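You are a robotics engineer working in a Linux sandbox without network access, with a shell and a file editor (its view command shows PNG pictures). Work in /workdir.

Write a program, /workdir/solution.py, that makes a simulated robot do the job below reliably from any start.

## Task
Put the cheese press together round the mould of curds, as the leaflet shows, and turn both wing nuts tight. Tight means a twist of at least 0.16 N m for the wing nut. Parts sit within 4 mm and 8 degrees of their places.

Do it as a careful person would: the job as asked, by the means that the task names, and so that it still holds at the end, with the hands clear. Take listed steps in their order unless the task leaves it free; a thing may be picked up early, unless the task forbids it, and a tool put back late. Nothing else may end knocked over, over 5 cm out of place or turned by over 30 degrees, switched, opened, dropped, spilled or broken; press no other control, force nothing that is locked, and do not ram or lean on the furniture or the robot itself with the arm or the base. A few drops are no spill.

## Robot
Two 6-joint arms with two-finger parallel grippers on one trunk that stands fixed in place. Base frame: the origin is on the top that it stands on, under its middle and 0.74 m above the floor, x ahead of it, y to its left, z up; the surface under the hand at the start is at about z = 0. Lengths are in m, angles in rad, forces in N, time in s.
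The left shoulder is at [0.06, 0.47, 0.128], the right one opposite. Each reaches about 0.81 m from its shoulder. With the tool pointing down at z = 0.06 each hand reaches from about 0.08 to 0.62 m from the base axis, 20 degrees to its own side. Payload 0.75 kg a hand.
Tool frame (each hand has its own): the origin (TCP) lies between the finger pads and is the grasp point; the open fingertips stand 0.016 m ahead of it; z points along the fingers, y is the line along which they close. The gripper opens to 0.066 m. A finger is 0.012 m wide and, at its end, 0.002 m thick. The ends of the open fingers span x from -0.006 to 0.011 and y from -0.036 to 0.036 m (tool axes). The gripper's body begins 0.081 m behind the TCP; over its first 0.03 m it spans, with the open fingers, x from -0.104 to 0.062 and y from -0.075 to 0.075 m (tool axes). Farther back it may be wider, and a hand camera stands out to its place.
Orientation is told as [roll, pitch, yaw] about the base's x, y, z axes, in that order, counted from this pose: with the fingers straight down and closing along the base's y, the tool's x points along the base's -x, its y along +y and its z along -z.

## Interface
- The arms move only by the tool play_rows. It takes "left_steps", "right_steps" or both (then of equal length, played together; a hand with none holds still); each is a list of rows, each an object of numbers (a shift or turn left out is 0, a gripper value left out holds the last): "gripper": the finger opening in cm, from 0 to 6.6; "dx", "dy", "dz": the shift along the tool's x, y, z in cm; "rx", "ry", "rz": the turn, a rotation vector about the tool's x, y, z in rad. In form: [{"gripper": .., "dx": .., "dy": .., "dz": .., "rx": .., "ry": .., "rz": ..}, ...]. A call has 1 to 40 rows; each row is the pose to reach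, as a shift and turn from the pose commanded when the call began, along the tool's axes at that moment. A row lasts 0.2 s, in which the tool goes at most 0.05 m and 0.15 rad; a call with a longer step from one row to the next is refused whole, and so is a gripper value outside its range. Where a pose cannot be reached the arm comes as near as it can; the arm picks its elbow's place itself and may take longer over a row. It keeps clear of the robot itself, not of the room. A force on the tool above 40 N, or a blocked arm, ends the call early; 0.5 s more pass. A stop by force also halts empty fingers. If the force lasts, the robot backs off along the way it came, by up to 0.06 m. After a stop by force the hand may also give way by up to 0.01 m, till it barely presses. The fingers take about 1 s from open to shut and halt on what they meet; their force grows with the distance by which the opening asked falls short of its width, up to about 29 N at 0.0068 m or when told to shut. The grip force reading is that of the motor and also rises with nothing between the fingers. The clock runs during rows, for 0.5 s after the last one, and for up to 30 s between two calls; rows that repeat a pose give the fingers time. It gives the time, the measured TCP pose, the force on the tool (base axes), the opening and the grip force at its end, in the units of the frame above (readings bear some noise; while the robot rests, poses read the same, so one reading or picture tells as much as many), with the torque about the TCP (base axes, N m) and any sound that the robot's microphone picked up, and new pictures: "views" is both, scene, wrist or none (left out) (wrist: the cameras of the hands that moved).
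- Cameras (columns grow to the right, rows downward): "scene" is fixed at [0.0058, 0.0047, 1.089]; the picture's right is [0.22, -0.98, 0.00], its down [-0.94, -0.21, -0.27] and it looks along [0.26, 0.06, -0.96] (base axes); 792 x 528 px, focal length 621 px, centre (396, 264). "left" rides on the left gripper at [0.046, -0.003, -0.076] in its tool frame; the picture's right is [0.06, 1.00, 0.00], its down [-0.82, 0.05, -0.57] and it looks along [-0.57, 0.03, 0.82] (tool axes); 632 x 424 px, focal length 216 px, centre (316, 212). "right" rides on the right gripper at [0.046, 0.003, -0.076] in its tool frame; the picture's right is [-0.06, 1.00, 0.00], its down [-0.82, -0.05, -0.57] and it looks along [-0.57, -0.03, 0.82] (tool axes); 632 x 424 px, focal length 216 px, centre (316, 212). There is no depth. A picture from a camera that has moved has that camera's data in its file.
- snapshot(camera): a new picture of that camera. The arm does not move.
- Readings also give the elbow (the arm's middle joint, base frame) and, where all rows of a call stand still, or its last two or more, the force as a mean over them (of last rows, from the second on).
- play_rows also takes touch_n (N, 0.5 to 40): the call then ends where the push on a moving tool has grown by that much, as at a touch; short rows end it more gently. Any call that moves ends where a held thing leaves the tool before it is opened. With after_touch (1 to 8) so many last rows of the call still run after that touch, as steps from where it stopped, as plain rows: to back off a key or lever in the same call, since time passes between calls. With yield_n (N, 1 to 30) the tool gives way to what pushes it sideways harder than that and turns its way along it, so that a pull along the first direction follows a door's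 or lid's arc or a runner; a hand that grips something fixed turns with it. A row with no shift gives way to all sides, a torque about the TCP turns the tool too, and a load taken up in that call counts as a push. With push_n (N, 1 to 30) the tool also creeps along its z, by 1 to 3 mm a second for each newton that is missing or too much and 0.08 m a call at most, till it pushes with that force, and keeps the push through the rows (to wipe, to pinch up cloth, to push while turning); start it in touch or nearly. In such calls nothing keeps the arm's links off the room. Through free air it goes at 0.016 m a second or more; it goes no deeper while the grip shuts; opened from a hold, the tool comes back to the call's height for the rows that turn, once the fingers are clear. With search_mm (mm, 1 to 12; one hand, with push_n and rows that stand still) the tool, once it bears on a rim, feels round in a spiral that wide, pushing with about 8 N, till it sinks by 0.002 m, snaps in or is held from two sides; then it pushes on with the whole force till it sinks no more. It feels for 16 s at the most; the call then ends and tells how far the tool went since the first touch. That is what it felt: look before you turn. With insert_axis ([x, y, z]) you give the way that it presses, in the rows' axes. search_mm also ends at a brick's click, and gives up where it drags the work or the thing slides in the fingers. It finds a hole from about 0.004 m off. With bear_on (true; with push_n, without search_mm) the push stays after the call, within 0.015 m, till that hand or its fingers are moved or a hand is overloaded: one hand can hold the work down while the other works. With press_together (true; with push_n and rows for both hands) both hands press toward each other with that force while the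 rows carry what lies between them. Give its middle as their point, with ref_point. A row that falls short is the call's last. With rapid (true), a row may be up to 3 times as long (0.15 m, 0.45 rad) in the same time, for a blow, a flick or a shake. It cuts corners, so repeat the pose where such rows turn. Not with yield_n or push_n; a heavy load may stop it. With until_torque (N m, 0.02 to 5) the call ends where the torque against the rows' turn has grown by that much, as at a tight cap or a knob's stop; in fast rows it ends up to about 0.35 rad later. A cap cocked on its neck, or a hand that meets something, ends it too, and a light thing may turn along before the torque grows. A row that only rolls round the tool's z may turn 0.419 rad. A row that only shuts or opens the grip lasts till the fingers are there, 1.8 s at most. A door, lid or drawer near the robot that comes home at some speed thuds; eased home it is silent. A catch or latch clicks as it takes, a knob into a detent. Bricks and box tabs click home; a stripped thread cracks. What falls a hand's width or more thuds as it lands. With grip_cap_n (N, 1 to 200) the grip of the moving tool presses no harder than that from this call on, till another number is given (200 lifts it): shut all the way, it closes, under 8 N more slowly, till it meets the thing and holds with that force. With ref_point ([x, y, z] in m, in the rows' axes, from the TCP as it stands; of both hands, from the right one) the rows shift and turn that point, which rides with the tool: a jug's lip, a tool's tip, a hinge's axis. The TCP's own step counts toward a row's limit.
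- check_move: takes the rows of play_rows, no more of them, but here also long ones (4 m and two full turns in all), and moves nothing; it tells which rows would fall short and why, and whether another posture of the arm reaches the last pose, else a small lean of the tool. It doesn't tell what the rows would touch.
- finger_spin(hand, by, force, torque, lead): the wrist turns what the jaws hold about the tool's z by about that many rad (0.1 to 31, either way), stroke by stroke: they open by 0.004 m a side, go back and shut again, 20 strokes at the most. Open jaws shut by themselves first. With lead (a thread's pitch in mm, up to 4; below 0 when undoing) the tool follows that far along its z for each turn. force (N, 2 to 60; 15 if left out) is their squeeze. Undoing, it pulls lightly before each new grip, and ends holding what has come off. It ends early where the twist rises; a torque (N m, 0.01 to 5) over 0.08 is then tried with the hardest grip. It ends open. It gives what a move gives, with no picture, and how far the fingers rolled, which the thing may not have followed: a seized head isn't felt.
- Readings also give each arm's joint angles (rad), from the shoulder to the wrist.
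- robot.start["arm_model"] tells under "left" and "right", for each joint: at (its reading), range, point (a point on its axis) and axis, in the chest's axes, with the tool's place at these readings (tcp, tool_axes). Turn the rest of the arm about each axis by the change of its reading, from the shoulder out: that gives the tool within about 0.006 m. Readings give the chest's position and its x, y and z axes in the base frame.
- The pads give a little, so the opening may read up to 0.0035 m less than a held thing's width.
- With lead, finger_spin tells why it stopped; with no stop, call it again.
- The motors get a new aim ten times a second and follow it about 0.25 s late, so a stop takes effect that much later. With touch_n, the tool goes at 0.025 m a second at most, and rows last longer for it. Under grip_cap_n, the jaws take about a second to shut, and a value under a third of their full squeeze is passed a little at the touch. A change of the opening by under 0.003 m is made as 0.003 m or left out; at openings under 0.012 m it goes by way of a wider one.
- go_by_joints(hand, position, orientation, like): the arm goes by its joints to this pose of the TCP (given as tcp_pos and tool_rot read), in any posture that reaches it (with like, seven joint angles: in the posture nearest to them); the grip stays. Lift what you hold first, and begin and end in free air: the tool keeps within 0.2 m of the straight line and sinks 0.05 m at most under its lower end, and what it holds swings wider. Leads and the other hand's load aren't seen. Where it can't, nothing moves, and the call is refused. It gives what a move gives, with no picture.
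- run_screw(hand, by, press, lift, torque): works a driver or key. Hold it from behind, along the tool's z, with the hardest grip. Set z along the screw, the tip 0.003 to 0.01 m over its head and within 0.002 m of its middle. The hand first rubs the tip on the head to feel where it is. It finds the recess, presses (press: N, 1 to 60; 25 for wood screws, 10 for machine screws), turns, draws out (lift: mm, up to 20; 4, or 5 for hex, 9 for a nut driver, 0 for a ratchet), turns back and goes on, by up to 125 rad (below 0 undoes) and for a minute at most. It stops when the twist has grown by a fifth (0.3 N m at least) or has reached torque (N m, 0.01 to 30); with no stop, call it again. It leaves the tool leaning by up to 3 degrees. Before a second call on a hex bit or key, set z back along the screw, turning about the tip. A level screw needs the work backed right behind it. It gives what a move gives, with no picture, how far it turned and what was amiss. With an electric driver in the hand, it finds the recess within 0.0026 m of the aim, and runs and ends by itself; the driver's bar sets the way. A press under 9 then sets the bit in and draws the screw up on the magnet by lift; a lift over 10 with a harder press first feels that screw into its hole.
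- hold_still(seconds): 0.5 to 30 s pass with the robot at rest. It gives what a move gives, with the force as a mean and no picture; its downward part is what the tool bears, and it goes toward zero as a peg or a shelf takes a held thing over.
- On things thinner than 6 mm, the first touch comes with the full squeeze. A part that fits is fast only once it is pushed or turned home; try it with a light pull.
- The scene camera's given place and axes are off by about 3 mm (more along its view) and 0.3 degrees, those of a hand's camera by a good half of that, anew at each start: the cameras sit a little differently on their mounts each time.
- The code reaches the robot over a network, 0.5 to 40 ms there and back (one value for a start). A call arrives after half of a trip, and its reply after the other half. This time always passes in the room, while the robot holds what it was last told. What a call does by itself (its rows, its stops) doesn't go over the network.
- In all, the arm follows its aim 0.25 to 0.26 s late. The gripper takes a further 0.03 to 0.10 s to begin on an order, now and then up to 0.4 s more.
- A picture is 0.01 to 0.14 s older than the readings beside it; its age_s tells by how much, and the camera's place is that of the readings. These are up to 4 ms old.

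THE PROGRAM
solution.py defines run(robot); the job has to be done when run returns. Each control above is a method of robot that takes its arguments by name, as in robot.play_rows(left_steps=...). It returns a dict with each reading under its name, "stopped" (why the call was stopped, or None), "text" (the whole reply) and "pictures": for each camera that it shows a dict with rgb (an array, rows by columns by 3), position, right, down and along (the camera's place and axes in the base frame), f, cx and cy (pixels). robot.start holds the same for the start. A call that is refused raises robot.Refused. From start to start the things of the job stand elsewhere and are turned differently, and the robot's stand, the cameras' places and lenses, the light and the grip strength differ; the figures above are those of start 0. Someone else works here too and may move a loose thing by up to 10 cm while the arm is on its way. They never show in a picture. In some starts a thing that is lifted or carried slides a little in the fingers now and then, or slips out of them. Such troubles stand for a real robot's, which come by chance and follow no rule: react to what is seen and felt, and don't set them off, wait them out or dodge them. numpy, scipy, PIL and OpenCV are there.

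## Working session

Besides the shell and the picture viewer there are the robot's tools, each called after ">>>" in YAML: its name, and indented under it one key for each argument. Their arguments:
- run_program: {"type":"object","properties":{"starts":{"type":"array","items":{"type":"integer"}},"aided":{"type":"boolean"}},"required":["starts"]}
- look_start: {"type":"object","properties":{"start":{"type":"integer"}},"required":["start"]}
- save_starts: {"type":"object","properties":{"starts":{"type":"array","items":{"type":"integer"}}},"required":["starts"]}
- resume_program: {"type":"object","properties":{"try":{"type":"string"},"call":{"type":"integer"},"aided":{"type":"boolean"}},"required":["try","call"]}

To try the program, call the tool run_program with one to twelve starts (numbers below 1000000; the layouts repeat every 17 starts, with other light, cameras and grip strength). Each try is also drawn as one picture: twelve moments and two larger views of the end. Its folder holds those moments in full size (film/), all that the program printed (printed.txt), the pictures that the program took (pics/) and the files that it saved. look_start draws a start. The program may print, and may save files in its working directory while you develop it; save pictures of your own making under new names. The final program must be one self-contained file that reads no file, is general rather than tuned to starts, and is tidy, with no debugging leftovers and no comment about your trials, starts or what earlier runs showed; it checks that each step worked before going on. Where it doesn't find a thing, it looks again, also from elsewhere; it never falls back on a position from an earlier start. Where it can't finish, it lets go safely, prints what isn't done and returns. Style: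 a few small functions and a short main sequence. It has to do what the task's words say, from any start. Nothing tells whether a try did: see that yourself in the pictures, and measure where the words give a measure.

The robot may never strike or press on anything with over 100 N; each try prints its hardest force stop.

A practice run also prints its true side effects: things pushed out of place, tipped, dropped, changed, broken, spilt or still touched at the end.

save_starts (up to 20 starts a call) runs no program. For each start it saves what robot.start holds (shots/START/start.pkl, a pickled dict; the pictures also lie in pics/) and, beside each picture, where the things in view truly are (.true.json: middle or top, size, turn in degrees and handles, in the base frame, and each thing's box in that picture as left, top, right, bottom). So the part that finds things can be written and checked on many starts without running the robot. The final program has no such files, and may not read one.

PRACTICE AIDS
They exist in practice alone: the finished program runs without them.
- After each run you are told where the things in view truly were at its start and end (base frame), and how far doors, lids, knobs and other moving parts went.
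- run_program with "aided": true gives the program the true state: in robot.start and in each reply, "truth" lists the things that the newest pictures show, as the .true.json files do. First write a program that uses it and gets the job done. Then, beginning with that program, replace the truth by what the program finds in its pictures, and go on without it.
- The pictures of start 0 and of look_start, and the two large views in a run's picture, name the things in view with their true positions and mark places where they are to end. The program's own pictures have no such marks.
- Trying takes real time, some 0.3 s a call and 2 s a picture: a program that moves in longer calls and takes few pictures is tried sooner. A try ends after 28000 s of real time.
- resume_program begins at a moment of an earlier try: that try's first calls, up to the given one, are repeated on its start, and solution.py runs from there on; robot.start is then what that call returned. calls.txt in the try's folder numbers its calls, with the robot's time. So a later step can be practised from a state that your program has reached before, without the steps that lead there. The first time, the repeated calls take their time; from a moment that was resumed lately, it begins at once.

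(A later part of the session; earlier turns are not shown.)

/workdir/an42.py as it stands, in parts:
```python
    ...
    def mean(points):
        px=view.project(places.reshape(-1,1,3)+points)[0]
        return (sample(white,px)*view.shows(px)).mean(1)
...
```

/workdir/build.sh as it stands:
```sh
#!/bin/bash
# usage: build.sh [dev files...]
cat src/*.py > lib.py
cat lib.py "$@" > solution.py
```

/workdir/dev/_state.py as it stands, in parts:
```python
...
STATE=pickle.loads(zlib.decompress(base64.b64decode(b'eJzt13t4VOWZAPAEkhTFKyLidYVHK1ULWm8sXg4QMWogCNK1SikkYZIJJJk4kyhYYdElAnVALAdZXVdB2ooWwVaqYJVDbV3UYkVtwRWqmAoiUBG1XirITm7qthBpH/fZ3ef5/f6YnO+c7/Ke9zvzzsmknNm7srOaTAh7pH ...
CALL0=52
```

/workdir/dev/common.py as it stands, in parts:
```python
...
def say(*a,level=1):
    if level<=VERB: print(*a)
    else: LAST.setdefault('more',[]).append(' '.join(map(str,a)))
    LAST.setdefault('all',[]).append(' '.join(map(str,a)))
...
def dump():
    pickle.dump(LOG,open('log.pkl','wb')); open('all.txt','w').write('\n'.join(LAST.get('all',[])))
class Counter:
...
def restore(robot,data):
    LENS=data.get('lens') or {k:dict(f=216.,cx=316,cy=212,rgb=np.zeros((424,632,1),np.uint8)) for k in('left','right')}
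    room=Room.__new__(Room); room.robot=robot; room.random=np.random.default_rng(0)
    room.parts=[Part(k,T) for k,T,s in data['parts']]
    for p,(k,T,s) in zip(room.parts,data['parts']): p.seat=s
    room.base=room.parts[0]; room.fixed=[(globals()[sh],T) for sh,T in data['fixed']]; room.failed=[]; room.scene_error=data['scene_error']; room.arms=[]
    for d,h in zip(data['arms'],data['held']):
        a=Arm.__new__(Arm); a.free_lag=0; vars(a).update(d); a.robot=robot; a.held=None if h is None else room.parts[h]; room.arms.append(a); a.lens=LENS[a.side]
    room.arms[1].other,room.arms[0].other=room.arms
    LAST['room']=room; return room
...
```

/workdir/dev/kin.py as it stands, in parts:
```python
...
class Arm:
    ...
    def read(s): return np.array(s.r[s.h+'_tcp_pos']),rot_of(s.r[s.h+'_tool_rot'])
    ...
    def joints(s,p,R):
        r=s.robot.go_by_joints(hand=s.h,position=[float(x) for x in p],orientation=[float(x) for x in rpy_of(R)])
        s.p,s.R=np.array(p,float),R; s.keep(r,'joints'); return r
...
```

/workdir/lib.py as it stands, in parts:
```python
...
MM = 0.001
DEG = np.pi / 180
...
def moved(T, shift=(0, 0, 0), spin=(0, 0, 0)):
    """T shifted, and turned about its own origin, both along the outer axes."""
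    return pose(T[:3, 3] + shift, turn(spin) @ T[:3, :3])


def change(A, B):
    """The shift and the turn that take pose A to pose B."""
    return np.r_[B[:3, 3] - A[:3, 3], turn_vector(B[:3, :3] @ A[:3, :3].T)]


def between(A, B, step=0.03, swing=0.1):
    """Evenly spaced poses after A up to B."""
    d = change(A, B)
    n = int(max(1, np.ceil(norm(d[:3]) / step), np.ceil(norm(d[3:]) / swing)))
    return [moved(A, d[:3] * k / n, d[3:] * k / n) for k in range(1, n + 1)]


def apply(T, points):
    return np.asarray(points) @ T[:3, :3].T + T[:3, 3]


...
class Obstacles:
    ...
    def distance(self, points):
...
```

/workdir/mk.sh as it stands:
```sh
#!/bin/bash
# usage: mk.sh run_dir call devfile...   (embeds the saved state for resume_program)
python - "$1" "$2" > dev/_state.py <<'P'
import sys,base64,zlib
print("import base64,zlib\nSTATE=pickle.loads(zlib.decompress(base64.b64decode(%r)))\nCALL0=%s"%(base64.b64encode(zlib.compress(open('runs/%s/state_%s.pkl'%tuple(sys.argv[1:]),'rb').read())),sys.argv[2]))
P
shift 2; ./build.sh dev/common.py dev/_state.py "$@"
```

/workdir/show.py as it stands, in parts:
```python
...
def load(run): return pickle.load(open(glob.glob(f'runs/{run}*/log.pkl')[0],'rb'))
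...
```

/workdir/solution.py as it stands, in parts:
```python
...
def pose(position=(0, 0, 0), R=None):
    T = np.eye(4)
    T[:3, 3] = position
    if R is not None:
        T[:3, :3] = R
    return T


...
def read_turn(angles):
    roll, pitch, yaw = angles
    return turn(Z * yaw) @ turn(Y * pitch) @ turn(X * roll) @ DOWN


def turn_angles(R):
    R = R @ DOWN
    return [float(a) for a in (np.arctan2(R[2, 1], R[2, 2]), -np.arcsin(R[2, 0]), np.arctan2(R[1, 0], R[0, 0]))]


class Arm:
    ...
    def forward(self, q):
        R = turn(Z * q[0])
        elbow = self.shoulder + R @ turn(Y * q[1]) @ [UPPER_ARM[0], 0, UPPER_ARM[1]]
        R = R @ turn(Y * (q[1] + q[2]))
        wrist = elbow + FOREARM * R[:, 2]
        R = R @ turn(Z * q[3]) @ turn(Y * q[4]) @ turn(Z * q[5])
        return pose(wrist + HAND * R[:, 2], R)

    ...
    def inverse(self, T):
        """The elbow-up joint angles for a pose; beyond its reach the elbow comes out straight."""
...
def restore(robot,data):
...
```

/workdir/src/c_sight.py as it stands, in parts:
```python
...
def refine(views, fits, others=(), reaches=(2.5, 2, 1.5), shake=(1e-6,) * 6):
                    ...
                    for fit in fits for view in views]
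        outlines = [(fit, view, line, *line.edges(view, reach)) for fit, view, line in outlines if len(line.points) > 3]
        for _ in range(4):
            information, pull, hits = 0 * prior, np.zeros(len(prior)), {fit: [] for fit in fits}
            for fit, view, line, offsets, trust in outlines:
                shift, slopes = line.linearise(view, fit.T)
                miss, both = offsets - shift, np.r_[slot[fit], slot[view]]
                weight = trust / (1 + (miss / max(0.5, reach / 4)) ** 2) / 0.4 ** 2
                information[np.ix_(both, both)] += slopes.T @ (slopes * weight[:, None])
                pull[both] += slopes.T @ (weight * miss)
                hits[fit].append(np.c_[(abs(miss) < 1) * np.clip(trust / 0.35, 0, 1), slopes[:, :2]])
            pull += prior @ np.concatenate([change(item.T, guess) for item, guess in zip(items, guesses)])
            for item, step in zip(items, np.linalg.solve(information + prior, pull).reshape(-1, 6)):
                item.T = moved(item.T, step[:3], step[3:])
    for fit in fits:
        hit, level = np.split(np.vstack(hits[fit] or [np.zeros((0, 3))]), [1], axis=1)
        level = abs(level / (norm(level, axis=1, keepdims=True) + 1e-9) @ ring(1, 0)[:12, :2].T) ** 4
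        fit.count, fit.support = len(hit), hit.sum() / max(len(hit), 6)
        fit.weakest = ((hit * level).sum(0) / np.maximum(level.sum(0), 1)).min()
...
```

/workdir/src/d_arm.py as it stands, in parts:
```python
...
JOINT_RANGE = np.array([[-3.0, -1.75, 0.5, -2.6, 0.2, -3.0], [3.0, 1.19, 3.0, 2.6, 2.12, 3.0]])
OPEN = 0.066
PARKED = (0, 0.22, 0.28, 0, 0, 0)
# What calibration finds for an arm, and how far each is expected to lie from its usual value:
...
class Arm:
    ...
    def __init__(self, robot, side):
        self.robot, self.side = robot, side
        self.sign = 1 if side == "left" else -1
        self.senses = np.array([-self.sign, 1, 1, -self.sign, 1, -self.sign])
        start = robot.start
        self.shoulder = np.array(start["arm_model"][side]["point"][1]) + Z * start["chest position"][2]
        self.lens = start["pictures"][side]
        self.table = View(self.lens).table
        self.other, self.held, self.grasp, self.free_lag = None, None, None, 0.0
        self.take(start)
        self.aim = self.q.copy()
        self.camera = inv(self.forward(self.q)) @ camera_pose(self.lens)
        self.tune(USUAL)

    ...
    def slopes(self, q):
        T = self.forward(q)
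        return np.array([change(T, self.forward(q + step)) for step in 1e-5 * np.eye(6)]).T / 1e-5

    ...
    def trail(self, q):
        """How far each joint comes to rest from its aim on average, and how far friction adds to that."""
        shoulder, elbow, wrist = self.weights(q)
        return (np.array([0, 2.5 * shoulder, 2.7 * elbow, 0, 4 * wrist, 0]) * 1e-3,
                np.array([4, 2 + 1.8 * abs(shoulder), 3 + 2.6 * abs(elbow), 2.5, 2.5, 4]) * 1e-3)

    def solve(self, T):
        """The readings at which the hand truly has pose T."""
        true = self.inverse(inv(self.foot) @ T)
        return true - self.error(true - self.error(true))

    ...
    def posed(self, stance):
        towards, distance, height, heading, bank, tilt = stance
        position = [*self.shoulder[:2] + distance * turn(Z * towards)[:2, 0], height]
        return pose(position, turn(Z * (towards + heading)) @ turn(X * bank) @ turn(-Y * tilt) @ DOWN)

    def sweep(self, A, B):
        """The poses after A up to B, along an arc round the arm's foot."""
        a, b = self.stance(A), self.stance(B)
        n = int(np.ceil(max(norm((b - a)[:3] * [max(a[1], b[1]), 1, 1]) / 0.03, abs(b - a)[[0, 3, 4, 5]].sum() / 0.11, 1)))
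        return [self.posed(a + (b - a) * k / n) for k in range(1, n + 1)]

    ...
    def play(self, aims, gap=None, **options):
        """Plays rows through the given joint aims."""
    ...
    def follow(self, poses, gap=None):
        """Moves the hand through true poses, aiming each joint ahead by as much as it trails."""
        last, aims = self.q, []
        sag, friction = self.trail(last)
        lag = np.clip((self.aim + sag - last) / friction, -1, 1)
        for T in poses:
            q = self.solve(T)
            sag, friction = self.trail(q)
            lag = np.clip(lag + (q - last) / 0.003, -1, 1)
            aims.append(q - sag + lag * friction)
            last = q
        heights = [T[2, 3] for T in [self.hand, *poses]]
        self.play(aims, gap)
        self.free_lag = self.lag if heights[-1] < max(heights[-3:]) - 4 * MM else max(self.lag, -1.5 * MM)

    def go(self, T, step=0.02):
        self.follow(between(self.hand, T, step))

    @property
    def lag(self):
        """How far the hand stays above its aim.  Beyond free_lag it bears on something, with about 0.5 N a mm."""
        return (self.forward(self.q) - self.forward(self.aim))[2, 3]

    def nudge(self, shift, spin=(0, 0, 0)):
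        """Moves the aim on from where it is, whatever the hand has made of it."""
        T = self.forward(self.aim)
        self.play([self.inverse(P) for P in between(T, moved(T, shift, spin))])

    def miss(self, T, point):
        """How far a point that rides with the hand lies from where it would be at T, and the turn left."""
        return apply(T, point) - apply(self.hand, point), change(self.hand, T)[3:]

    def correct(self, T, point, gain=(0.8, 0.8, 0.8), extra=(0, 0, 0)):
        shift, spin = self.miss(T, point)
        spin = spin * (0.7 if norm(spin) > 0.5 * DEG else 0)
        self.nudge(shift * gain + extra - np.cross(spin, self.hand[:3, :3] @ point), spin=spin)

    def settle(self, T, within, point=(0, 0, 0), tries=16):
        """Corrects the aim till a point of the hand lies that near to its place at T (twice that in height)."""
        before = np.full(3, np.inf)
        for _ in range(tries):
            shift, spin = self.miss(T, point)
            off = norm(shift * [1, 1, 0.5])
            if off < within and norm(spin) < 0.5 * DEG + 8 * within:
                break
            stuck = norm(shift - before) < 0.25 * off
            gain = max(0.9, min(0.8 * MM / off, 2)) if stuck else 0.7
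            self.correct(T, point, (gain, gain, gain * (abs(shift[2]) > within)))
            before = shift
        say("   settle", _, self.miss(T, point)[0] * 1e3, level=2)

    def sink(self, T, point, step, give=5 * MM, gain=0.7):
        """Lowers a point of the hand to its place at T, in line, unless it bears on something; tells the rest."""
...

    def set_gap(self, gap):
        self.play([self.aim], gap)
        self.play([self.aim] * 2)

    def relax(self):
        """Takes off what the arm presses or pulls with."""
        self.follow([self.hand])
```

View /workdir/v/s.png

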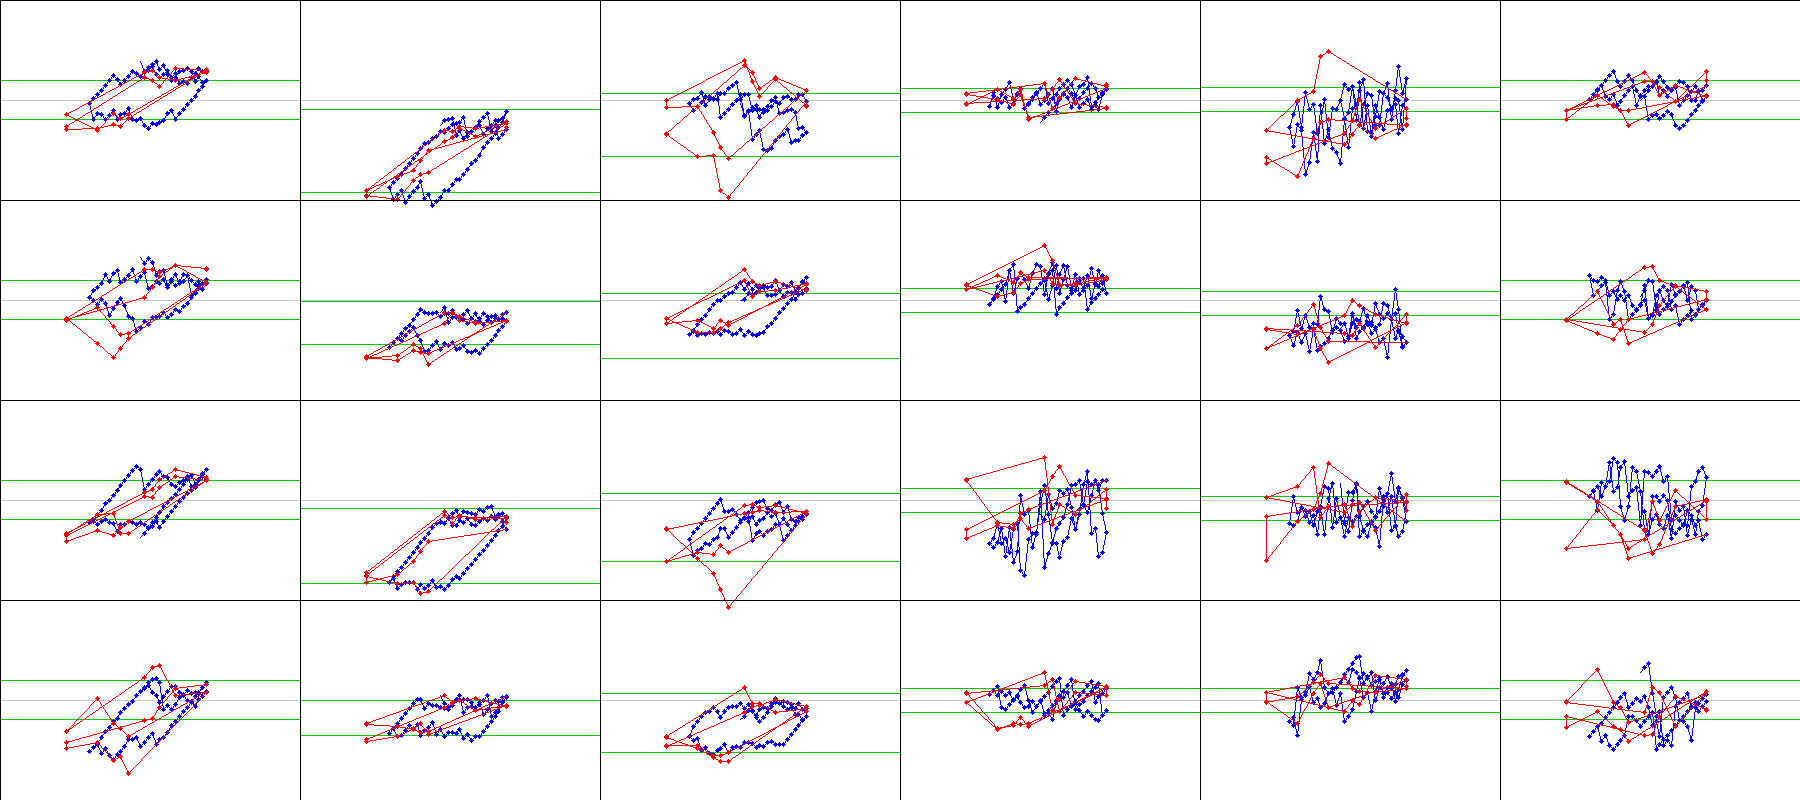

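```bash
cd /workdir && cat > an45.py <<'E'
from solution import *
D=pickle.load(open('runs/029_start5/joints.pkl','rb'))
room=restore(None,pickle.load(open('runs/027_start5/state_52.pkl','rb'))); A=room.arms[0]
np.set_printoptions(precision=1,suppress=True,linewidth=220,formatter={'float':'{:5.1f}'.format})
for r in (0,2):
    side,st,seq=D[r]; aim=np.array([s[0] for s in seq]); q=np.array([s[1] for s in seq]); F=np.array([s[2] for s in seq]); Tq=np.array([s[3] for s in seq])
    for j in range(6): print(j,np.diff(q[30:66,j])*1e3)
    print()
E
python an45.py; python - <<'E'
import pickle,numpy as np
st=pickle.load(open('/workdir/shots/5/start.pkl','rb')); print({k:v for k,v in st.items() if k.startswith('left')}); print(st['arm_model']['left'])
E
```

```text
0 [ -1.2   0.0  -1.8  -2.5  -0.4  -1.4  -3.2  -0.0  -0.8   0.0  -2.7  -0.1  -0.1  -2.1  -1.2   0.3  -4.4  -0.0   0.3   0.0  -0.0  -0.1   0.1   1.8   2.1   0.0   0.3  -0.1   1.4   1.7   0.2   0.5   0.3   2.6   1.6]
1 [  0.2   0.3  -1.8   0.7  -0.4  -0.3  -6.5  -0.3  -9.1   0.5  -0.3   0.2   0.4  -7.0  -0.4   0.1  -6.9  -0.1   0.3   0.3  -0.5   0.1  -0.3  -0.1   0.1  -0.4   1.7   0.2   1.5  -0.2   2.2   0.6   0.3   1.5   1.7]
2 [  0.1 -13.9   0.2 -11.0   0.2  -0.1  -0.0  -0.4  -0.1 -12.0  -0.2  -2.7  -2.2   0.7  -0.5  -0.3  -4.9   0.2   1.4  -0.5   7.5  -0.3   1.8   2.0  -0.3   2.0  -0.3   1.0   0.7   8.8  -0.0   2.2   8.5  -0.2   3.8]
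3 [ -5.7   0.1   0.2  -0.1  -3.6   0.2   0.2   0.0  -5.2  -0.0   1.1  -0.2  -3.0  -0.1  -1.8  -1.6   1.3  -1.9   4.0  -1.7  -0.0  -0.3   4.4  -0.0   0.0   5.0   0.0  -0.0  -0.2  -0.0  -0.0   5.2  -0.2   0.2  -0.1]
4 [ -0.1   7.1  -6.8   8.3  -3.3  -2.0  -4.9   1.9  -9.0  10.6  -7.0   5.3   1.5 -10.2  -2.2   3.6  -4.9  -1.8  -1.7   6.5  -6.1   4.5   0.0   7.0  -1.4  -3.8   8.9  -5.2   1.3  -1.0   4.9  -0.3  -4.5   5.0  -2.0]
5 [ -0.9  -0.1  -5.9  -1.2   1.0  -4.8  -0.2   0.0   0.2  -0.1  -3.3   0.0  -1.7  -3.2  -0.2   0.0   0.1  -0.0   0.1   0.0  -0.0   0.0   0.2   3.0   2.0   0.0  -0.2   1.9   3.1   2.2  -0.2   0.1   1.0  -0.0   3.9]

0 [  0.1  -0.6  -1.9  -1.4  -0.5  -1.4  -1.3  -0.3  -1.0   0.3  -2.5  -1.3  -1.6  -0.8  -0.2  -1.6  -0.7   0.3   0.0   0.1  -0.3   0.2  -0.0   0.0  -0.0  -0.0  -0.1  -0.1   0.2   1.6   5.2  -0.0  -0.1   0.1   0.3]
1 [ -0.5   0.4  -0.2  -3.6  -1.6  -4.6   0.0  -0.6  -3.7  -0.1  -4.9  -1.8  -2.1  -1.1  -0.4  -6.3  -0.1  -0.7   0.0   0.1  -0.1  -0.0  -0.0   0.0   0.1   0.2  -0.1  -0.3   0.2   1.6   2.2   0.1   5.0   1.8   0.1]
2 [  1.0 -11.8  -1.4  -0.6   0.3  -0.1   0.3  -6.0  -1.7   1.4  -1.1   0.2  -2.5   0.3  -1.2  -0.1  -8.6  -0.8   0.0   0.1   0.0  -0.2  -0.0   0.0   0.2   6.8   2.2   1.2   4.0   4.6   0.6   0.1  -0.3   0.0   1.6]
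3 [ -0.9   1.0   1.9 -16.8   8.1  -1.3   0.2   6.6  -2.0 -10.8   0.2   3.8  -4.0   0.2  -5.2   2.1  -0.1   1.8   0.0  -1.9   6.8  -5.0   8.3  -1.2 -10.8   5.0   0.1   8.8  -2.1  -4.8  -3.1   7.1   6.9  -2.0   0.1]
4 [  2.5   5.4  -2.7  -2.2   0.1  -9.3   2.3   6.5  -6.6   4.4  -4.8   0.5  -3.5  -1.6  -0.1  -4.2   4.5   1.6   0.0  -1.9   3.0  -0.0   3.8  -1.9   0.1  -3.2   1.3   9.2  -5.1   4.9   5.0  -2.9   1.8  -0.0   0.8]
5 [  0.2  -1.8  -1.2  10.2  -9.0  -0.4   0.3  -8.1   0.2   3.2  -0.2  -7.0   4.0  -1.9   4.8  -4.9  -0.1  -0.1   0.0   3.1  -1.2   0.1  -3.8   1.8  10.2   4.0  -1.9  -7.3   2.0   5.2   8.9   1.9  -6.9   1.0   2.0]

{'left_tcp_pos': [0.361, 0.2109, 0.221], 'left_tool_rot': [0.015, 0.017, -0.002], 'left_ft_force': [1.2, 0.7, 0.0], 'left_torque': [0.02, -0.01, -0.01], 'left_finger_gap': 0.066, 'left_gripper_force': 0.2, 'left_joint angles': [0.712, 0.145, 0.0, 1.412, 0.0, 1.609, 0.709], 'left_elbow': [0.137, 0.4028, 0.4159]}
{'at': [0.71157, 0.14469, 0.0, 1.41197, -0.00052, 1.60919, 0.70825], 'range': [[-3.05433, 3.05433], [-1.81514, 1.22173], [0.0, 0.0], [0.03491, 3.10669], [-3.05433, 3.05433], [-1.8326, 2.19911], [-3.05433, 3.05433]], 'point': [[0.06, 0.47, -0.048], [0.06, 0.47, 0.0], [0.06, 0.47, 0.0], [0.1374, 0.4033, 0.2883], [0.2888, 0.2727, 0.2911], [0.3646, 0.2074, 0.2926], [0.3627, 0.2091, 0.1878]], 'axis': [[0.0, 0.0, -1.0], [0.653, 0.7574, 0.0], [0.0, 0.0, 0.0], [0.653, 0.7574, 0.0], [-0.7573, 0.6529, -0.0141], [0.653, 0.7574, 0.0006], [0.018, -0.0163, 0.9997]], 'slides': [False, False, False, False, False, False, False], 'tcp': [0.361, 0.2107, 0.0929], 'tool_axes': [[-0.9998, 0.0024, 0.0173], [0.0027, 0.9999, 0.0163], [-0.0172, 0.0163, -0.9997]]}
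```

```bash
cd /workdir && cat > an46.py <<'E'
from solution import *
D=pickle.load(open('runs/029_start5/joints.pkl','rb'))
room=restore(None,pickle.load(open('runs/027_start5/state_52.pkl','rb'))); arms={a.side:a for a in room.arms}
np.set_printoptions(precision=1,suppress=True,linewidth=250,formatter={'float':'{:5.1f}'.format})
for r in range(4):
    side,st,seq=D[r]; A=arms[side]; aim=np.array([s[0] for s in seq])[:78]; q=np.array([s[1] for s in seq])[:78]
    P=np.array([np.r_[A.forward(a)[:3,3],turn_angles(A.forward(a)[:3,:3])] for a in aim]); Q=np.array([np.r_[A.forward(a)[:3,3],turn_angles(A.forward(a)[:3,:3])] for a in q])
    if r in(1,3):
        print('daim',np.diff(P,axis=0)[30]*1e3)
        for j in range(6): print('xyzrpy'[j],np.diff(Q[28:68,j])*1e3)
        for j in (3,4,5): print('q',j,np.diff(q[28:68,j])*1e3)
    for name,qp,qr in (('1mm',.001,1e-6),('.01rad',1e-6,.01),('both',.001,.01),('.5mm',.0005,1e-6),('.005',1e-6,.005)):
        pred=np.array([A.inverse(pose(np.round(p[:3]/qp)*qp,read_turn(np.round(p[3:]/qr)*qr))) for p in P])-aim
        print(r,name,['%.2f'%np.corrcoef(np.diff(pred[:,j]),np.diff(q[:,j]-aim[:,j]))[0,1] for j in range(6)],end=' ')
    print()
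E
python an46.py
```

```text
0 1mm ['0.06', '-0.07', '0.12', '0.04', '-0.10', '-0.04'] 0 .01rad ['-0.22', '0.00', '0.20', '-0.26', '0.24', '-0.23'] 0 both ['-0.16', '-0.03', '0.23', '-0.25', '0.20', '-0.22'] 0 .5mm ['0.06', '-0.03', '-0.00', '-0.05', '-0.07', '-0.06'] 0 .005 ['0.13', '0.22', '-0.02', '0.16', '-0.02', '0.04'] 
daim [  0.4  -0.6   1.4  -4.3  -3.6   1.4]
x [  0.1   0.4  -0.1   0.3  -0.1   1.7  -0.0   0.4   0.6   0.4  -0.4   0.4   0.4  -0.1   1.2   0.3   0.6   0.4   0.7  -0.0   0.6  -0.9   0.5  -0.7   0.1  -0.4   0.5  -0.3  -0.2  -1.2   0.5   0.1  -1.0  -0.6  -0.3  -0.6  -0.4  -0.0  -0.3]
y [ -0.0  -0.3  -2.1   0.1  -0.6  -0.3  -0.1  -1.3  -0.5  -1.1  -0.9  -0.2  -2.0   0.3  -1.1  -0.7  -0.2  -0.6  -0.8  -0.1  -0.3   0.3   0.5   0.1   0.8  -0.1   1.0   0.7   0.7  -0.2   1.0   0.3   1.4   1.1  -0.1   1.4   0.2  -0.1   1.8]
z [  0.7   1.0   2.0   1.3   1.0   1.5   2.1   0.6   1.1   1.3   2.4   2.5   1.9   0.8   0.9   0.7   1.5   1.3   0.5  -0.1   0.1  -0.3   0.4  -0.5   0.5  -0.3  -0.4  -1.3  -1.2  -1.5  -0.5  -1.2  -1.7  -0.9  -1.7  -1.6  -1.8  -1.4  -2.0]
r [ -0.3  -2.2 -12.4  -1.2  -4.0  -4.5  -4.6  -1.1  -1.6  -4.8  -6.2  -4.4 -15.2   0.8  -6.1  -1.1  -4.4  -1.3  -4.9   1.0  -2.9   3.0   4.1  -0.6   4.8   0.5  -2.1   7.4   5.8   4.6  -0.0   4.4   9.1   3.7  -0.4  12.0   2.3   1.7   8.9]
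p [ -0.6  -3.5  -0.4  -1.8  -3.2  -5.6  -6.2  -1.8  -2.3  -3.8  -6.0  -5.7  -2.9   0.3  -6.5  -1.2  -5.5  -2.0  -3.2   0.3  -1.4   3.6  -4.3   6.1  -3.6   2.6  -2.1   4.4   2.4   8.0   0.5   3.5   1.5   6.7   2.1   5.2   5.2   3.8   3.1]
y [  0.5  -0.5   2.3   1.5   4.2   1.0   0.9  -3.4  -0.5   4.8   2.7   0.6   2.1   0.9   5.6  -1.1   0.7  -0.5   4.2  -2.8  -0.4   0.2  -5.1   0.6  -3.2  -1.7   2.8  -3.7  -2.0  -3.1   1.4  -1.3  -1.0  -2.8  -0.5  -2.2  -2.3  -0.2  -1.4]
q 3 [ -0.0   0.3 -10.2  -0.0  -0.2  -0.1   0.0   0.2   0.1   0.2  -0.4  -0.2 -10.7   0.3   1.9  -0.1   0.0   0.1  -0.1  -0.1  -1.6  -0.0   5.1  -5.4   5.7  -2.0  -0.2   2.3   3.0  -2.1  -0.8   1.3   6.9  -3.3  -1.4   6.4  -2.0  -0.8   5.1]
q 4 [  1.8  -1.5  -0.1   2.0  -0.4  -3.2  -1.7  -0.3   0.6   0.0  -0.3  -0.1  -5.3   3.5  -4.7   0.7  -3.0   1.7  -3.0   0.0  -3.2   4.7  -1.8   3.6   0.2   1.3  -4.9   3.6   1.4   5.3  -1.8   1.9   1.1   3.7  -4.0   6.3  -0.4  -0.0   0.4]
q 5 [ -0.1  -0.1   3.1  -0.1  -4.8  -0.2   0.1  -0.1  -0.1  -6.7  -3.2   0.9   4.0   0.1  -8.9  -0.2   0.1  -0.1  -5.3   2.2   1.3   0.0   1.7   4.1   0.1   2.7   0.1   2.0  -0.0   3.0   1.9   0.1  -3.2   8.0   0.2  -1.3   3.3  -0.2   0.1]
1 1mm ['-0.06', '-0.08', '-0.17', '0.22', '-0.05', '0.10'] 1 .01rad ['-0.00', '0.04', '0.01', '0.00', '-0.08', '-0.01'] 1 both ['-0.03', '-0.00', '-0.06', '0.02', '-0.09', '0.01'] 1 .5mm ['0.19', '-0.16', '0.08', '-0.11', '-0.00', '-0.10'] 1 .005 ['-0.00', '0.10', '0.01', '0.17', '-0.22', '-0.07'] 
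2 1mm ['0.10', '0.12', '0.26', '-0.08', '-0.04', '-0.03'] 2 .01rad ['0.01', '0.03', '-0.15', '-0.01', '0.05', '0.11'] 2 both ['0.05', '0.10', '0.00', '-0.02', '0.03', '0.10'] 2 .5mm ['0.12', '-0.17', '0.02', '-0.06', '0.01', '0.10'] 2 .005 ['0.10', '0.19', '0.05', '-0.15', '0.15', '0.00'] 
daim [  0.9  -0.4   1.0  -0.8  -5.1   0.4]
x [  2.0   0.1   0.7   0.7   0.7   1.4   0.4   1.6   0.0   1.5   0.1   1.0   0.1   1.7   1.3   0.2   1.0   1.3   1.1   0.4   1.3  -0.5  -0.1   0.1  -0.6  -1.0  -1.1  -1.2  -0.5  -0.6  -0.7  -0.2  -1.3  -0.1  -1.4  -1.5  -1.3  -1.5   0.1]
y [ -0.5   0.1  -0.3  -0.4  -0.2  -0.7  -0.7  -0.6  -0.2  -0.1  -0.3  -0.5  -0.0  -1.0  -0.7  -0.4  -0.7  -0.5  -0.1   0.0   0.0   0.9   0.2   0.0  -0.1   0.1  -0.1   0.1   0.8   0.7  -0.0  -0.0   0.1   0.2   0.6   0.4   0.7   1.6  -0.0]
z [  2.0   0.5   1.6   1.0   0.7   1.0   0.6   2.1  -0.0   1.5   0.1   2.0   0.0   1.6   1.2   0.2   2.4   1.7   0.9   0.8   0.0   0.1  -0.1  -0.4  -0.2  -1.0  -1.8  -1.3  -0.1  -1.2  -1.1  -0.9  -1.8  -0.7  -1.3  -1.3  -1.0  -2.2   0.1]
r [ -0.9   0.1   3.3  -1.9  -0.8  -3.0   0.3  -1.6   0.1  -0.6  -1.8  -1.9   0.0  -2.4  -0.1  -1.8   0.0  -1.7  -0.1   0.1   0.3   4.9   1.4  -0.1  -0.1   0.1  -0.3  -0.1   3.9   3.0  -0.3  -0.2  -0.2  -0.0  -0.3  -0.3   0.1   7.6  -0.1]
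p [-13.5  -0.2  -3.4  -3.8  -2.7 -11.6  -0.5 -13.4  -0.0  -4.5  -0.5 -10.8  -0.3 -10.7  -3.7  -0.8  -2.2 -11.4  -3.3  -1.0  -6.8   2.8   0.4  -1.5   2.8   3.2   5.0  11.6   2.8   5.3   4.1   3.5   5.9   2.9   4.7   4.4   4.7  16.0  -0.5]
y [ -0.1   0.1   4.4   1.0   0.3   1.0  -0.7   2.0   0.0  -2.3   0.9   0.6  -0.0   1.2   0.6   0.6   1.4   0.3   0.0   0.1  -0.0  -2.6  -0.7   0.2  -0.3   0.3  -0.1   0.2  -5.6  -1.1   0.2  -1.6   0.1  -2.5  -2.4   1.6  -1.7   3.6   0.1]
q 3 [ -1.5   0.1   3.0  -2.3  -1.0  -3.7   0.2  -2.1   0.0  -0.7  -2.0  -2.4   0.0  -2.9  -0.2  -2.0   0.0  -2.0  -0.2   0.1   0.2   5.3   1.5  -0.1  -0.0   0.2  -0.2   0.1   4.2   3.4  -0.2  -0.1  -0.0   0.1  -0.1  -0.1   0.4   8.7  -0.1]
q 4 [ -5.0   1.6   2.9   0.4   0.0  -6.9   1.7  -4.6   0.0   1.1  -0.1  -2.9  -0.2  -4.4   0.8  -0.1   6.5  -4.9  -0.1   1.8  -6.9   3.0   0.1  -3.1   2.3  -0.5  -1.4   6.5   2.4   0.7   0.0  -0.0  -0.7  -0.0  -0.1  -0.3   0.7   6.5  -0.3]
q 5 [ -0.0   0.0  -8.8  -0.2   0.0   0.2  -2.3  -1.8  -1.0   2.9  -0.0  -0.1   0.0  -2.0  -2.9   0.1  -4.1   0.1  -0.0   0.0  -0.0   0.2  -0.1  -0.1   0.1  -0.1  -0.0   0.0   4.1   0.1  -0.2   1.7   0.0   3.2   4.8   0.1   4.1  -7.1   0.0]
3 1mm ['-0.06', '-0.20', '-0.05', '0.17', '0.02', '-0.14'] 3 .01rad ['0.10', '0.12', '-0.10', '-0.13', '0.08', '0.15'] 3 both ['0.03', '0.04', '-0.11', '-0.12', '0.08', '0.07'] 3 .5mm ['-0.10', '0.04', '-0.08', '-0.07', '-0.02', '0.08'] 3 .005 ['0.04', '0.06', '0.10', '0.07', '0.07', '-0.13'] 
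```

```bash
cd /workdir && python - <<'E'
s=open('src/d_arm.py').read()
s=s.replace("np.array([4, 2 + 1.8 * abs(shoulder), 3 + 2.6 * abs(elbow), 2.5, 2.5, 4]) * 1e-3)","np.array([5, 1.5 + 1.6 * abs(shoulder), 2 + 1.8 * abs(elbow), 1.5, 1.5, 2.5]) * 1e-3)")
s=s.replace("np.array([0, 2.5 * shoulder, 2.7 * elbow, 0, 4 * wrist, 0])","np.array([0, 2.7 * shoulder, 2.1 * elbow, 0, 4 * wrist, 0])")
s=s.replace("self.other, self.held, self.grasp, self.free_lag = None, None, None, 0.0","self.other, self.held, self.grasp, self.origin = None, None, None, None\n        self.edges = np.zeros((2, 6))")
a=s.index("        heights = [T[2, 3] for T in [self.hand"); b=s.index("    def set_gap")
s=s[:a]+'''        self.play(aims, gap)
        self.edges = np.zeros((2, 6))

    def go(self, T, step=0.02):
        self.follow(between(self.hand, T, step))

    def nudge(self, shift):
        """Moves the aim on from where it is, whatever the hand has made of it."""
        T = self.forward(self.aim)
        self.play([self.inverse(P) for P in between(T, moved(T, shift))])

    def steer(self, T):
        """One small step to pose T.  Each big joint that is off is aimed past its friction; what the
        joints then fall short by goes into edges, one row for each way of turning."""
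        goal, before = self.solve(T), self.q
        sag, friction = self.trail(goal)
        way = np.sign(goal - before) * (abs(goal - before) > 0.8e-3) * BIG_JOINTS
        share = np.array([1 + way, 1 - way]) / 2
        self.play([goal - sag + way * friction + (share * self.edges).sum(0)])
        short = (goal - self.q) * np.where(BIG_JOINTS, 0.6 * abs(way), 0.35)
        stuck = abs(way) * ((self.q - before) * way < 0.5e-3) > 0
        short[stuck] = (way * np.maximum(abs(short), 1.5e-3))[stuck]
        self.edges = np.clip(self.edges + np.ceil(share) * short, -0.014, 0.014)

    def miss(self, T):
        """How far the held part, or else the hand, lies from where it would be with the hand at T."""
        point = self.grasp[:3, 3] if self.held else np.zeros(3)
        return apply(T, point) - apply(self.hand, point)

    def settle(self, T, within, tries=10):
        """Steers the hand till it is that near to pose T (twice that in height)."""
        for _ in range(tries):
            if norm(self.miss(T) * [1, 1, 0.5]) < within and norm(change(self.hand, T)[3:]) < 0.4 * DEG + 5 * within:
                break
            self.steer(T)
        say("   settle", _, self.miss(T) * 1e3, level=2)

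    def sink(self, T, step, give=6 * MM):
        """Lowers the hand straight to pose T, unless it bears on something by that give; tells the height left."""
        left = lowest = -self.miss(T)[2]
        pressed, edges = 0, self.edges
        while left > 0.6 * MM and pressed < give:
            self.steer(moved(T, Z * max(left - step, -0.5 * MM)))
            left, pressed = -self.miss(T)[2], pressed + 0.6 * step
            if left < lowest - 0.4 * step:
                lowest, pressed, edges = left, 0, self.edges
            say("   sink", self.miss(T) * 1e3, "pressed %.1f" % (pressed * 1e3), self.force, level=2)
        self.edges = edges
        return left

'''+s[b:]
s=s.replace('''        self.follow([self.hand])
''','''        self.play([self.q - self.trail(self.q)[0] + self.edges.mean(0)])
''')
s=s.replace("OPEN = 0.066\n","BIG_JOINTS = np.array([1, 1, 1, 0, 0, 0])\nOPEN = 0.066\n")
open('src/d_arm.py','w').write(s)

s=open('src/c_sight.py').read()
s=s.replace('''                information[np.ix_(both, both)] += slopes.T @ (slopes * weight[:, None])
                pull[both] += slopes.T @ (weight * miss)
''','''                # A whole outline may show a little too wide or too narrow; that tells nothing of its distance.
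                weighted = (slopes - weight @ slopes / (weight.sum() + 1 / 0.4 ** 2)) * weight[:, None]
                information[np.ix_(both, both)] += weighted.T @ slopes
                pull[both] += weighted.T @ miss
''')
open('src/c_sight.py','w').write(s)
E
cat > dev/e13.py <<'E'
def run(robot):
    robot=Counter(robot); R_=np.random.default_rng(1)
    try:
        robot.n=CALL0; room=restore(robot,STATE); L,R=room.arms
        for arm,st in ((R,(0,.52,.15,0,0,0)),(R,(0,.35,.22,.5,0,.4)),(L,(0,.60,.22,-.4,0,.9)),(L,(0,.25,.12,0,0,0)),(R,(0,.4,.04,0,0,0.2))):
            arm.edges=np.zeros((2,6)); arm.follow(arm.sweep(arm.hand,arm.posed(np.array(st)+[0,-.03,.08,0,0,0]))); T=arm.posed(st); arm.go(T); o=[]
            say('posture',st,'after go',arm.miss(T)*1e3)
            for k in range(6):
                P=moved(T,R_.normal(size=3)*.002); n=robot.n; arm.settle(P,.7*MM); o.append('%d:%.1f'%(robot.n-n,norm(arm.miss(P)[:2])*1e3))
            say('  settle',' '.join(o))
            for step,depth in ((1.5,12),(1.5,12),(3,20))+((2,40),)*(st[2]<.1):
                LAST['more']=[]; n=robot.n; arm.settle(T,.7*MM); m=robot.n-n; E=[]; st0=arm.steer
                arm.steer=lambda P:(st0(P),E.append(np.r_[arm.miss(T)*1e3,arm.force]))
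                left=arm.sink(moved(T,-Z*depth*MM),step*MM); del arm.steer; E=np.array(E)
                say('  up %d sink %.1f: calls %d left %.1f lateral'%(m,step,len(E),left*1e3),norm(E[:,:2],axis=1).round(1))
            if st[2]<.1: say(E.round(1)); arm.relax(); say(arm.force)
            arm.follow(arm.sweep(arm.hand,arm.posed(np.array(st)+[0,-.03,.08,0,0,0])))
    finally: dump()
E
sed -i 's/a.free_lag=0;/a.edges=np.zeros((2,6));/' dev/common.py; ./mk.sh 027_start5 52 dev/e13.py
```

```text
(no output)
```

>>> resume_program:
  try: "027_start5"
  call: 52

```text
start 5: the program ran to its end; ended at 373 s after 313 calls; force stops 0; side effects: none; picture: runs/030_start5/film.png
truly, at the start (base frame, m): cheese press base middle [0.268, 0.017, 0.1], turned -90.0 degrees; drip tray middle [0.551, 0.378, 0.007], turned 179.0 degrees; draining dish middle [0.169, 0.316, 0.011], turned 104.0 degrees; curd mould middle [0.282, -0.239, 0.035], turned 174.0 degrees; wooden follower middle [0.451, 0.049, 0.015], turned 95.0 degrees; pusher block middle [0.409, -0.203, 0.017], turned -161.0 degrees; pressure bar middle [0.114, 0.094, 0.01], turned 108.0 degrees; pressure gauge middle [0.355, 0.375, 0.036], turned -90.0 degrees; press spring middle [0.321, 0.202, 0.015], turned -83.0 degrees; brass collar middle [0.467, 0.137, 0.004], turned 171.0 degrees; press spring middle [0.025, -0.14, 0.015], turned -132.0 degrees; brass collar middle [0.123, -0.157, 0.004], turned -57.0 degrees; wing nut middle [0.378, 0.18, 0.008], turned -155.0 degrees; wing nut middle [0.212, -0.33, 0.008], turned 28.0 degrees; leaflet middle [0.636, -0.008, 0.133], turned -93.0 degrees
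truly, at the end (base frame, m): cheese press base middle [0.268, 0.017, 0.1], turned -90.0 degrees; drip tray middle [0.551, 0.378, 0.007], turned 179.0 degrees; draining dish middle [0.169, 0.316, 0.011], turned 104.0 degrees; curd mould middle [0.282, -0.239, 0.035], turned 174.0 degrees; wooden follower middle [0.451, 0.049, 0.015], turned 95.0 degrees; pusher block middle [0.409, -0.203, 0.017], turned -161.0 degrees; pressure bar middle [0.114, 0.094, 0.01], turned 108.0 degrees; pressure gauge middle [0.355, 0.375, 0.036], turned -90.0 degrees; press spring middle [0.321, 0.202, 0.015], turned -83.0 degrees; brass collar middle [0.467, 0.137, 0.004], turned 171.0 degrees; press spring middle [0.025, -0.14, 0.015], turned -132.0 degrees; brass collar middle [0.123, -0.157, 0.004], turned -57.0 degrees; wing nut middle [0.378, 0.18, 0.008], turned -155.0 degrees; wing nut middle [0.212, -0.33, 0.008], turned 28.0 degrees; dairy towel middle [0.63, -0.37, 0.008], turned -82.0 degrees; garden cabbage middle [0.62, -0.83, 0.068], turned -90.0 degrees
posture (0, 0.52, 0.15, 0, 0, 0) after go [0.15 0.02 1.44]
  settle 2:0.1 2:0.5 7:0.5 10:0.4 2:0.6 6:0.5
  up 4 sink 1.5: calls 11 left 0.4 lateral [0.6 0.4 0.4 0.6 0.7 0.9 0.  0.1 0.6 0.6 0.5]
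  up 3 sink 1.5: calls 5 left 0.4 lateral [0.2 0.5 0.1 0.4 1.1]
  up 2 sink 3.0: calls 6 left -0.3 lateral [0.6 0.5 0.8 0.4 1.4 0.3]
posture (0, 0.35, 0.22, 0.5, 0, 0.4) after go [0.82 1.24 0.77]
  settle 3:0.6 2:0.5 3:0.5 1:0.5 1:0.3 2:0.5
  up 6 sink 1.5: calls 5 left 0.5 lateral [1.4 1.2 1.6 0.4 0.9]
  up 1 sink 1.5: calls 9 left -0.1 lateral [0.1 0.4 0.5 0.7 1.  0.  0.2 0.2 0.7]
  up 3 sink 3.0: calls 7 left -2.4 lateral [0.5 1.  1.  1.5 1.3 0.5 0.8]
posture (0, 0.6, 0.22, -0.4, 0, 0.9) after go [ 1.86 -0.85  2.89]
  settle 4:0.6 4:0.5 0:0.4 7:0.4 5:0.2 6:0.6
  up 1 sink 1.5: calls 3 left 0.2 lateral [0.7 0.7 1. ]
  up 8 sink 1.5: calls 8 left 0.0 lateral [0.4 0.2 0.6 0.7 0.2 1.3 0.6 1. ]
  up 3 sink 3.0: calls 7 left 0.2 lateral [0.2 0.4 0.6 1.1 0.7 0.6 0.7]
posture (0, 0.25, 0.12, 0, 0, 0) after go [ 2.5  -0.58 -0.86]
  settle 3:0.5 1:0.5 4:0.5 1:0.4 2:0.6 1:0.3
  up 1 sink 1.5: calls 10 left -1.6 lateral [0.8 1.8 0.5 0.7 0.8 0.8 0.7 0.9 1.2 0.8]
  up 4 sink 1.5: calls 10 left -0.3 lateral [0.2 0.3 0.3 0.4 0.5 0.6 0.4 0.3 0.3 0.3]
  up 3 sink 3.0: calls 6 left 0.0 lateral [1.1 0.2 0.5 0.9 0.6 0.2]
posture (0, 0.4, 0.04, 0, 0, 0.2) after go [2.34 1.65 1.94]
  settle 6:0.4 2:0.3 1:0.3 7:0.6 8:0.6 2:0.2
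  up 9 sink 1.5: calls 7 left -0.4 lateral [1.  0.3 1.2 0.5 0.1 0.1 1.3]
  up 8 sink 1.5: calls 8 left -1.3 lateral [0.8 0.2 1.  2.3 2.  0.2 0.7 0.4]
  up 4 sink 3.0: calls 7 left -0.3 lateral [0.1 0.4 1.1 0.5 0.6 1.1 1.2]
  up 6 sink 2.0: calls 17 left 19.5 lateral [0.7 0.7 1.  1.1 1.  1.  1.  1.5 1.4 0.4 0.3 0.8 0.9 0.9 0.9 1.  0.6]
[[  0.    0.7   2.2   2.8  -0.4   3.8]
 [  0.2   0.7   4.1   1.   -1.    2.7]
 [ -0.3  -0.9   5.9   1.3   0.    3.6]
 [  0.3  -1.    8.2   1.8   0.9   3. ]
 [  0.3  -0.9  10.1   1.3   0.8   3.6]
 [  0.3  -1.   11.9   1.5   0.1   2.8]
 [ -0.2   1.   14.5   2.8  -0.3   3.5]
 [ -1.5   0.2  15.4  -8.3   0.7   1.1]
 [ -1.4   0.3  17.6   1.    0.5   3.1]
 [ -0.1   0.4  19.5   2.1   0.6   2.9]
 [ -0.1   0.3  20.6 -11.2   0.9   2.8]
 [ -0.7   0.4  20.5   0.1   0.    5.3]
 [ -0.7   0.5  20.7   2.   -0.3  10.6]
 [ -0.7   0.5  20.7  -2.5   0.4  11.3]
 [ -0.7   0.5  20.7   1.2   0.1  12.4]
 [ -0.8   0.5  20.7  -1.1   0.5  16.1]
 [ -0.4   0.5  20.5  -3.7   0.   15.1]]
[-0.7  1.2 -1.7]
```

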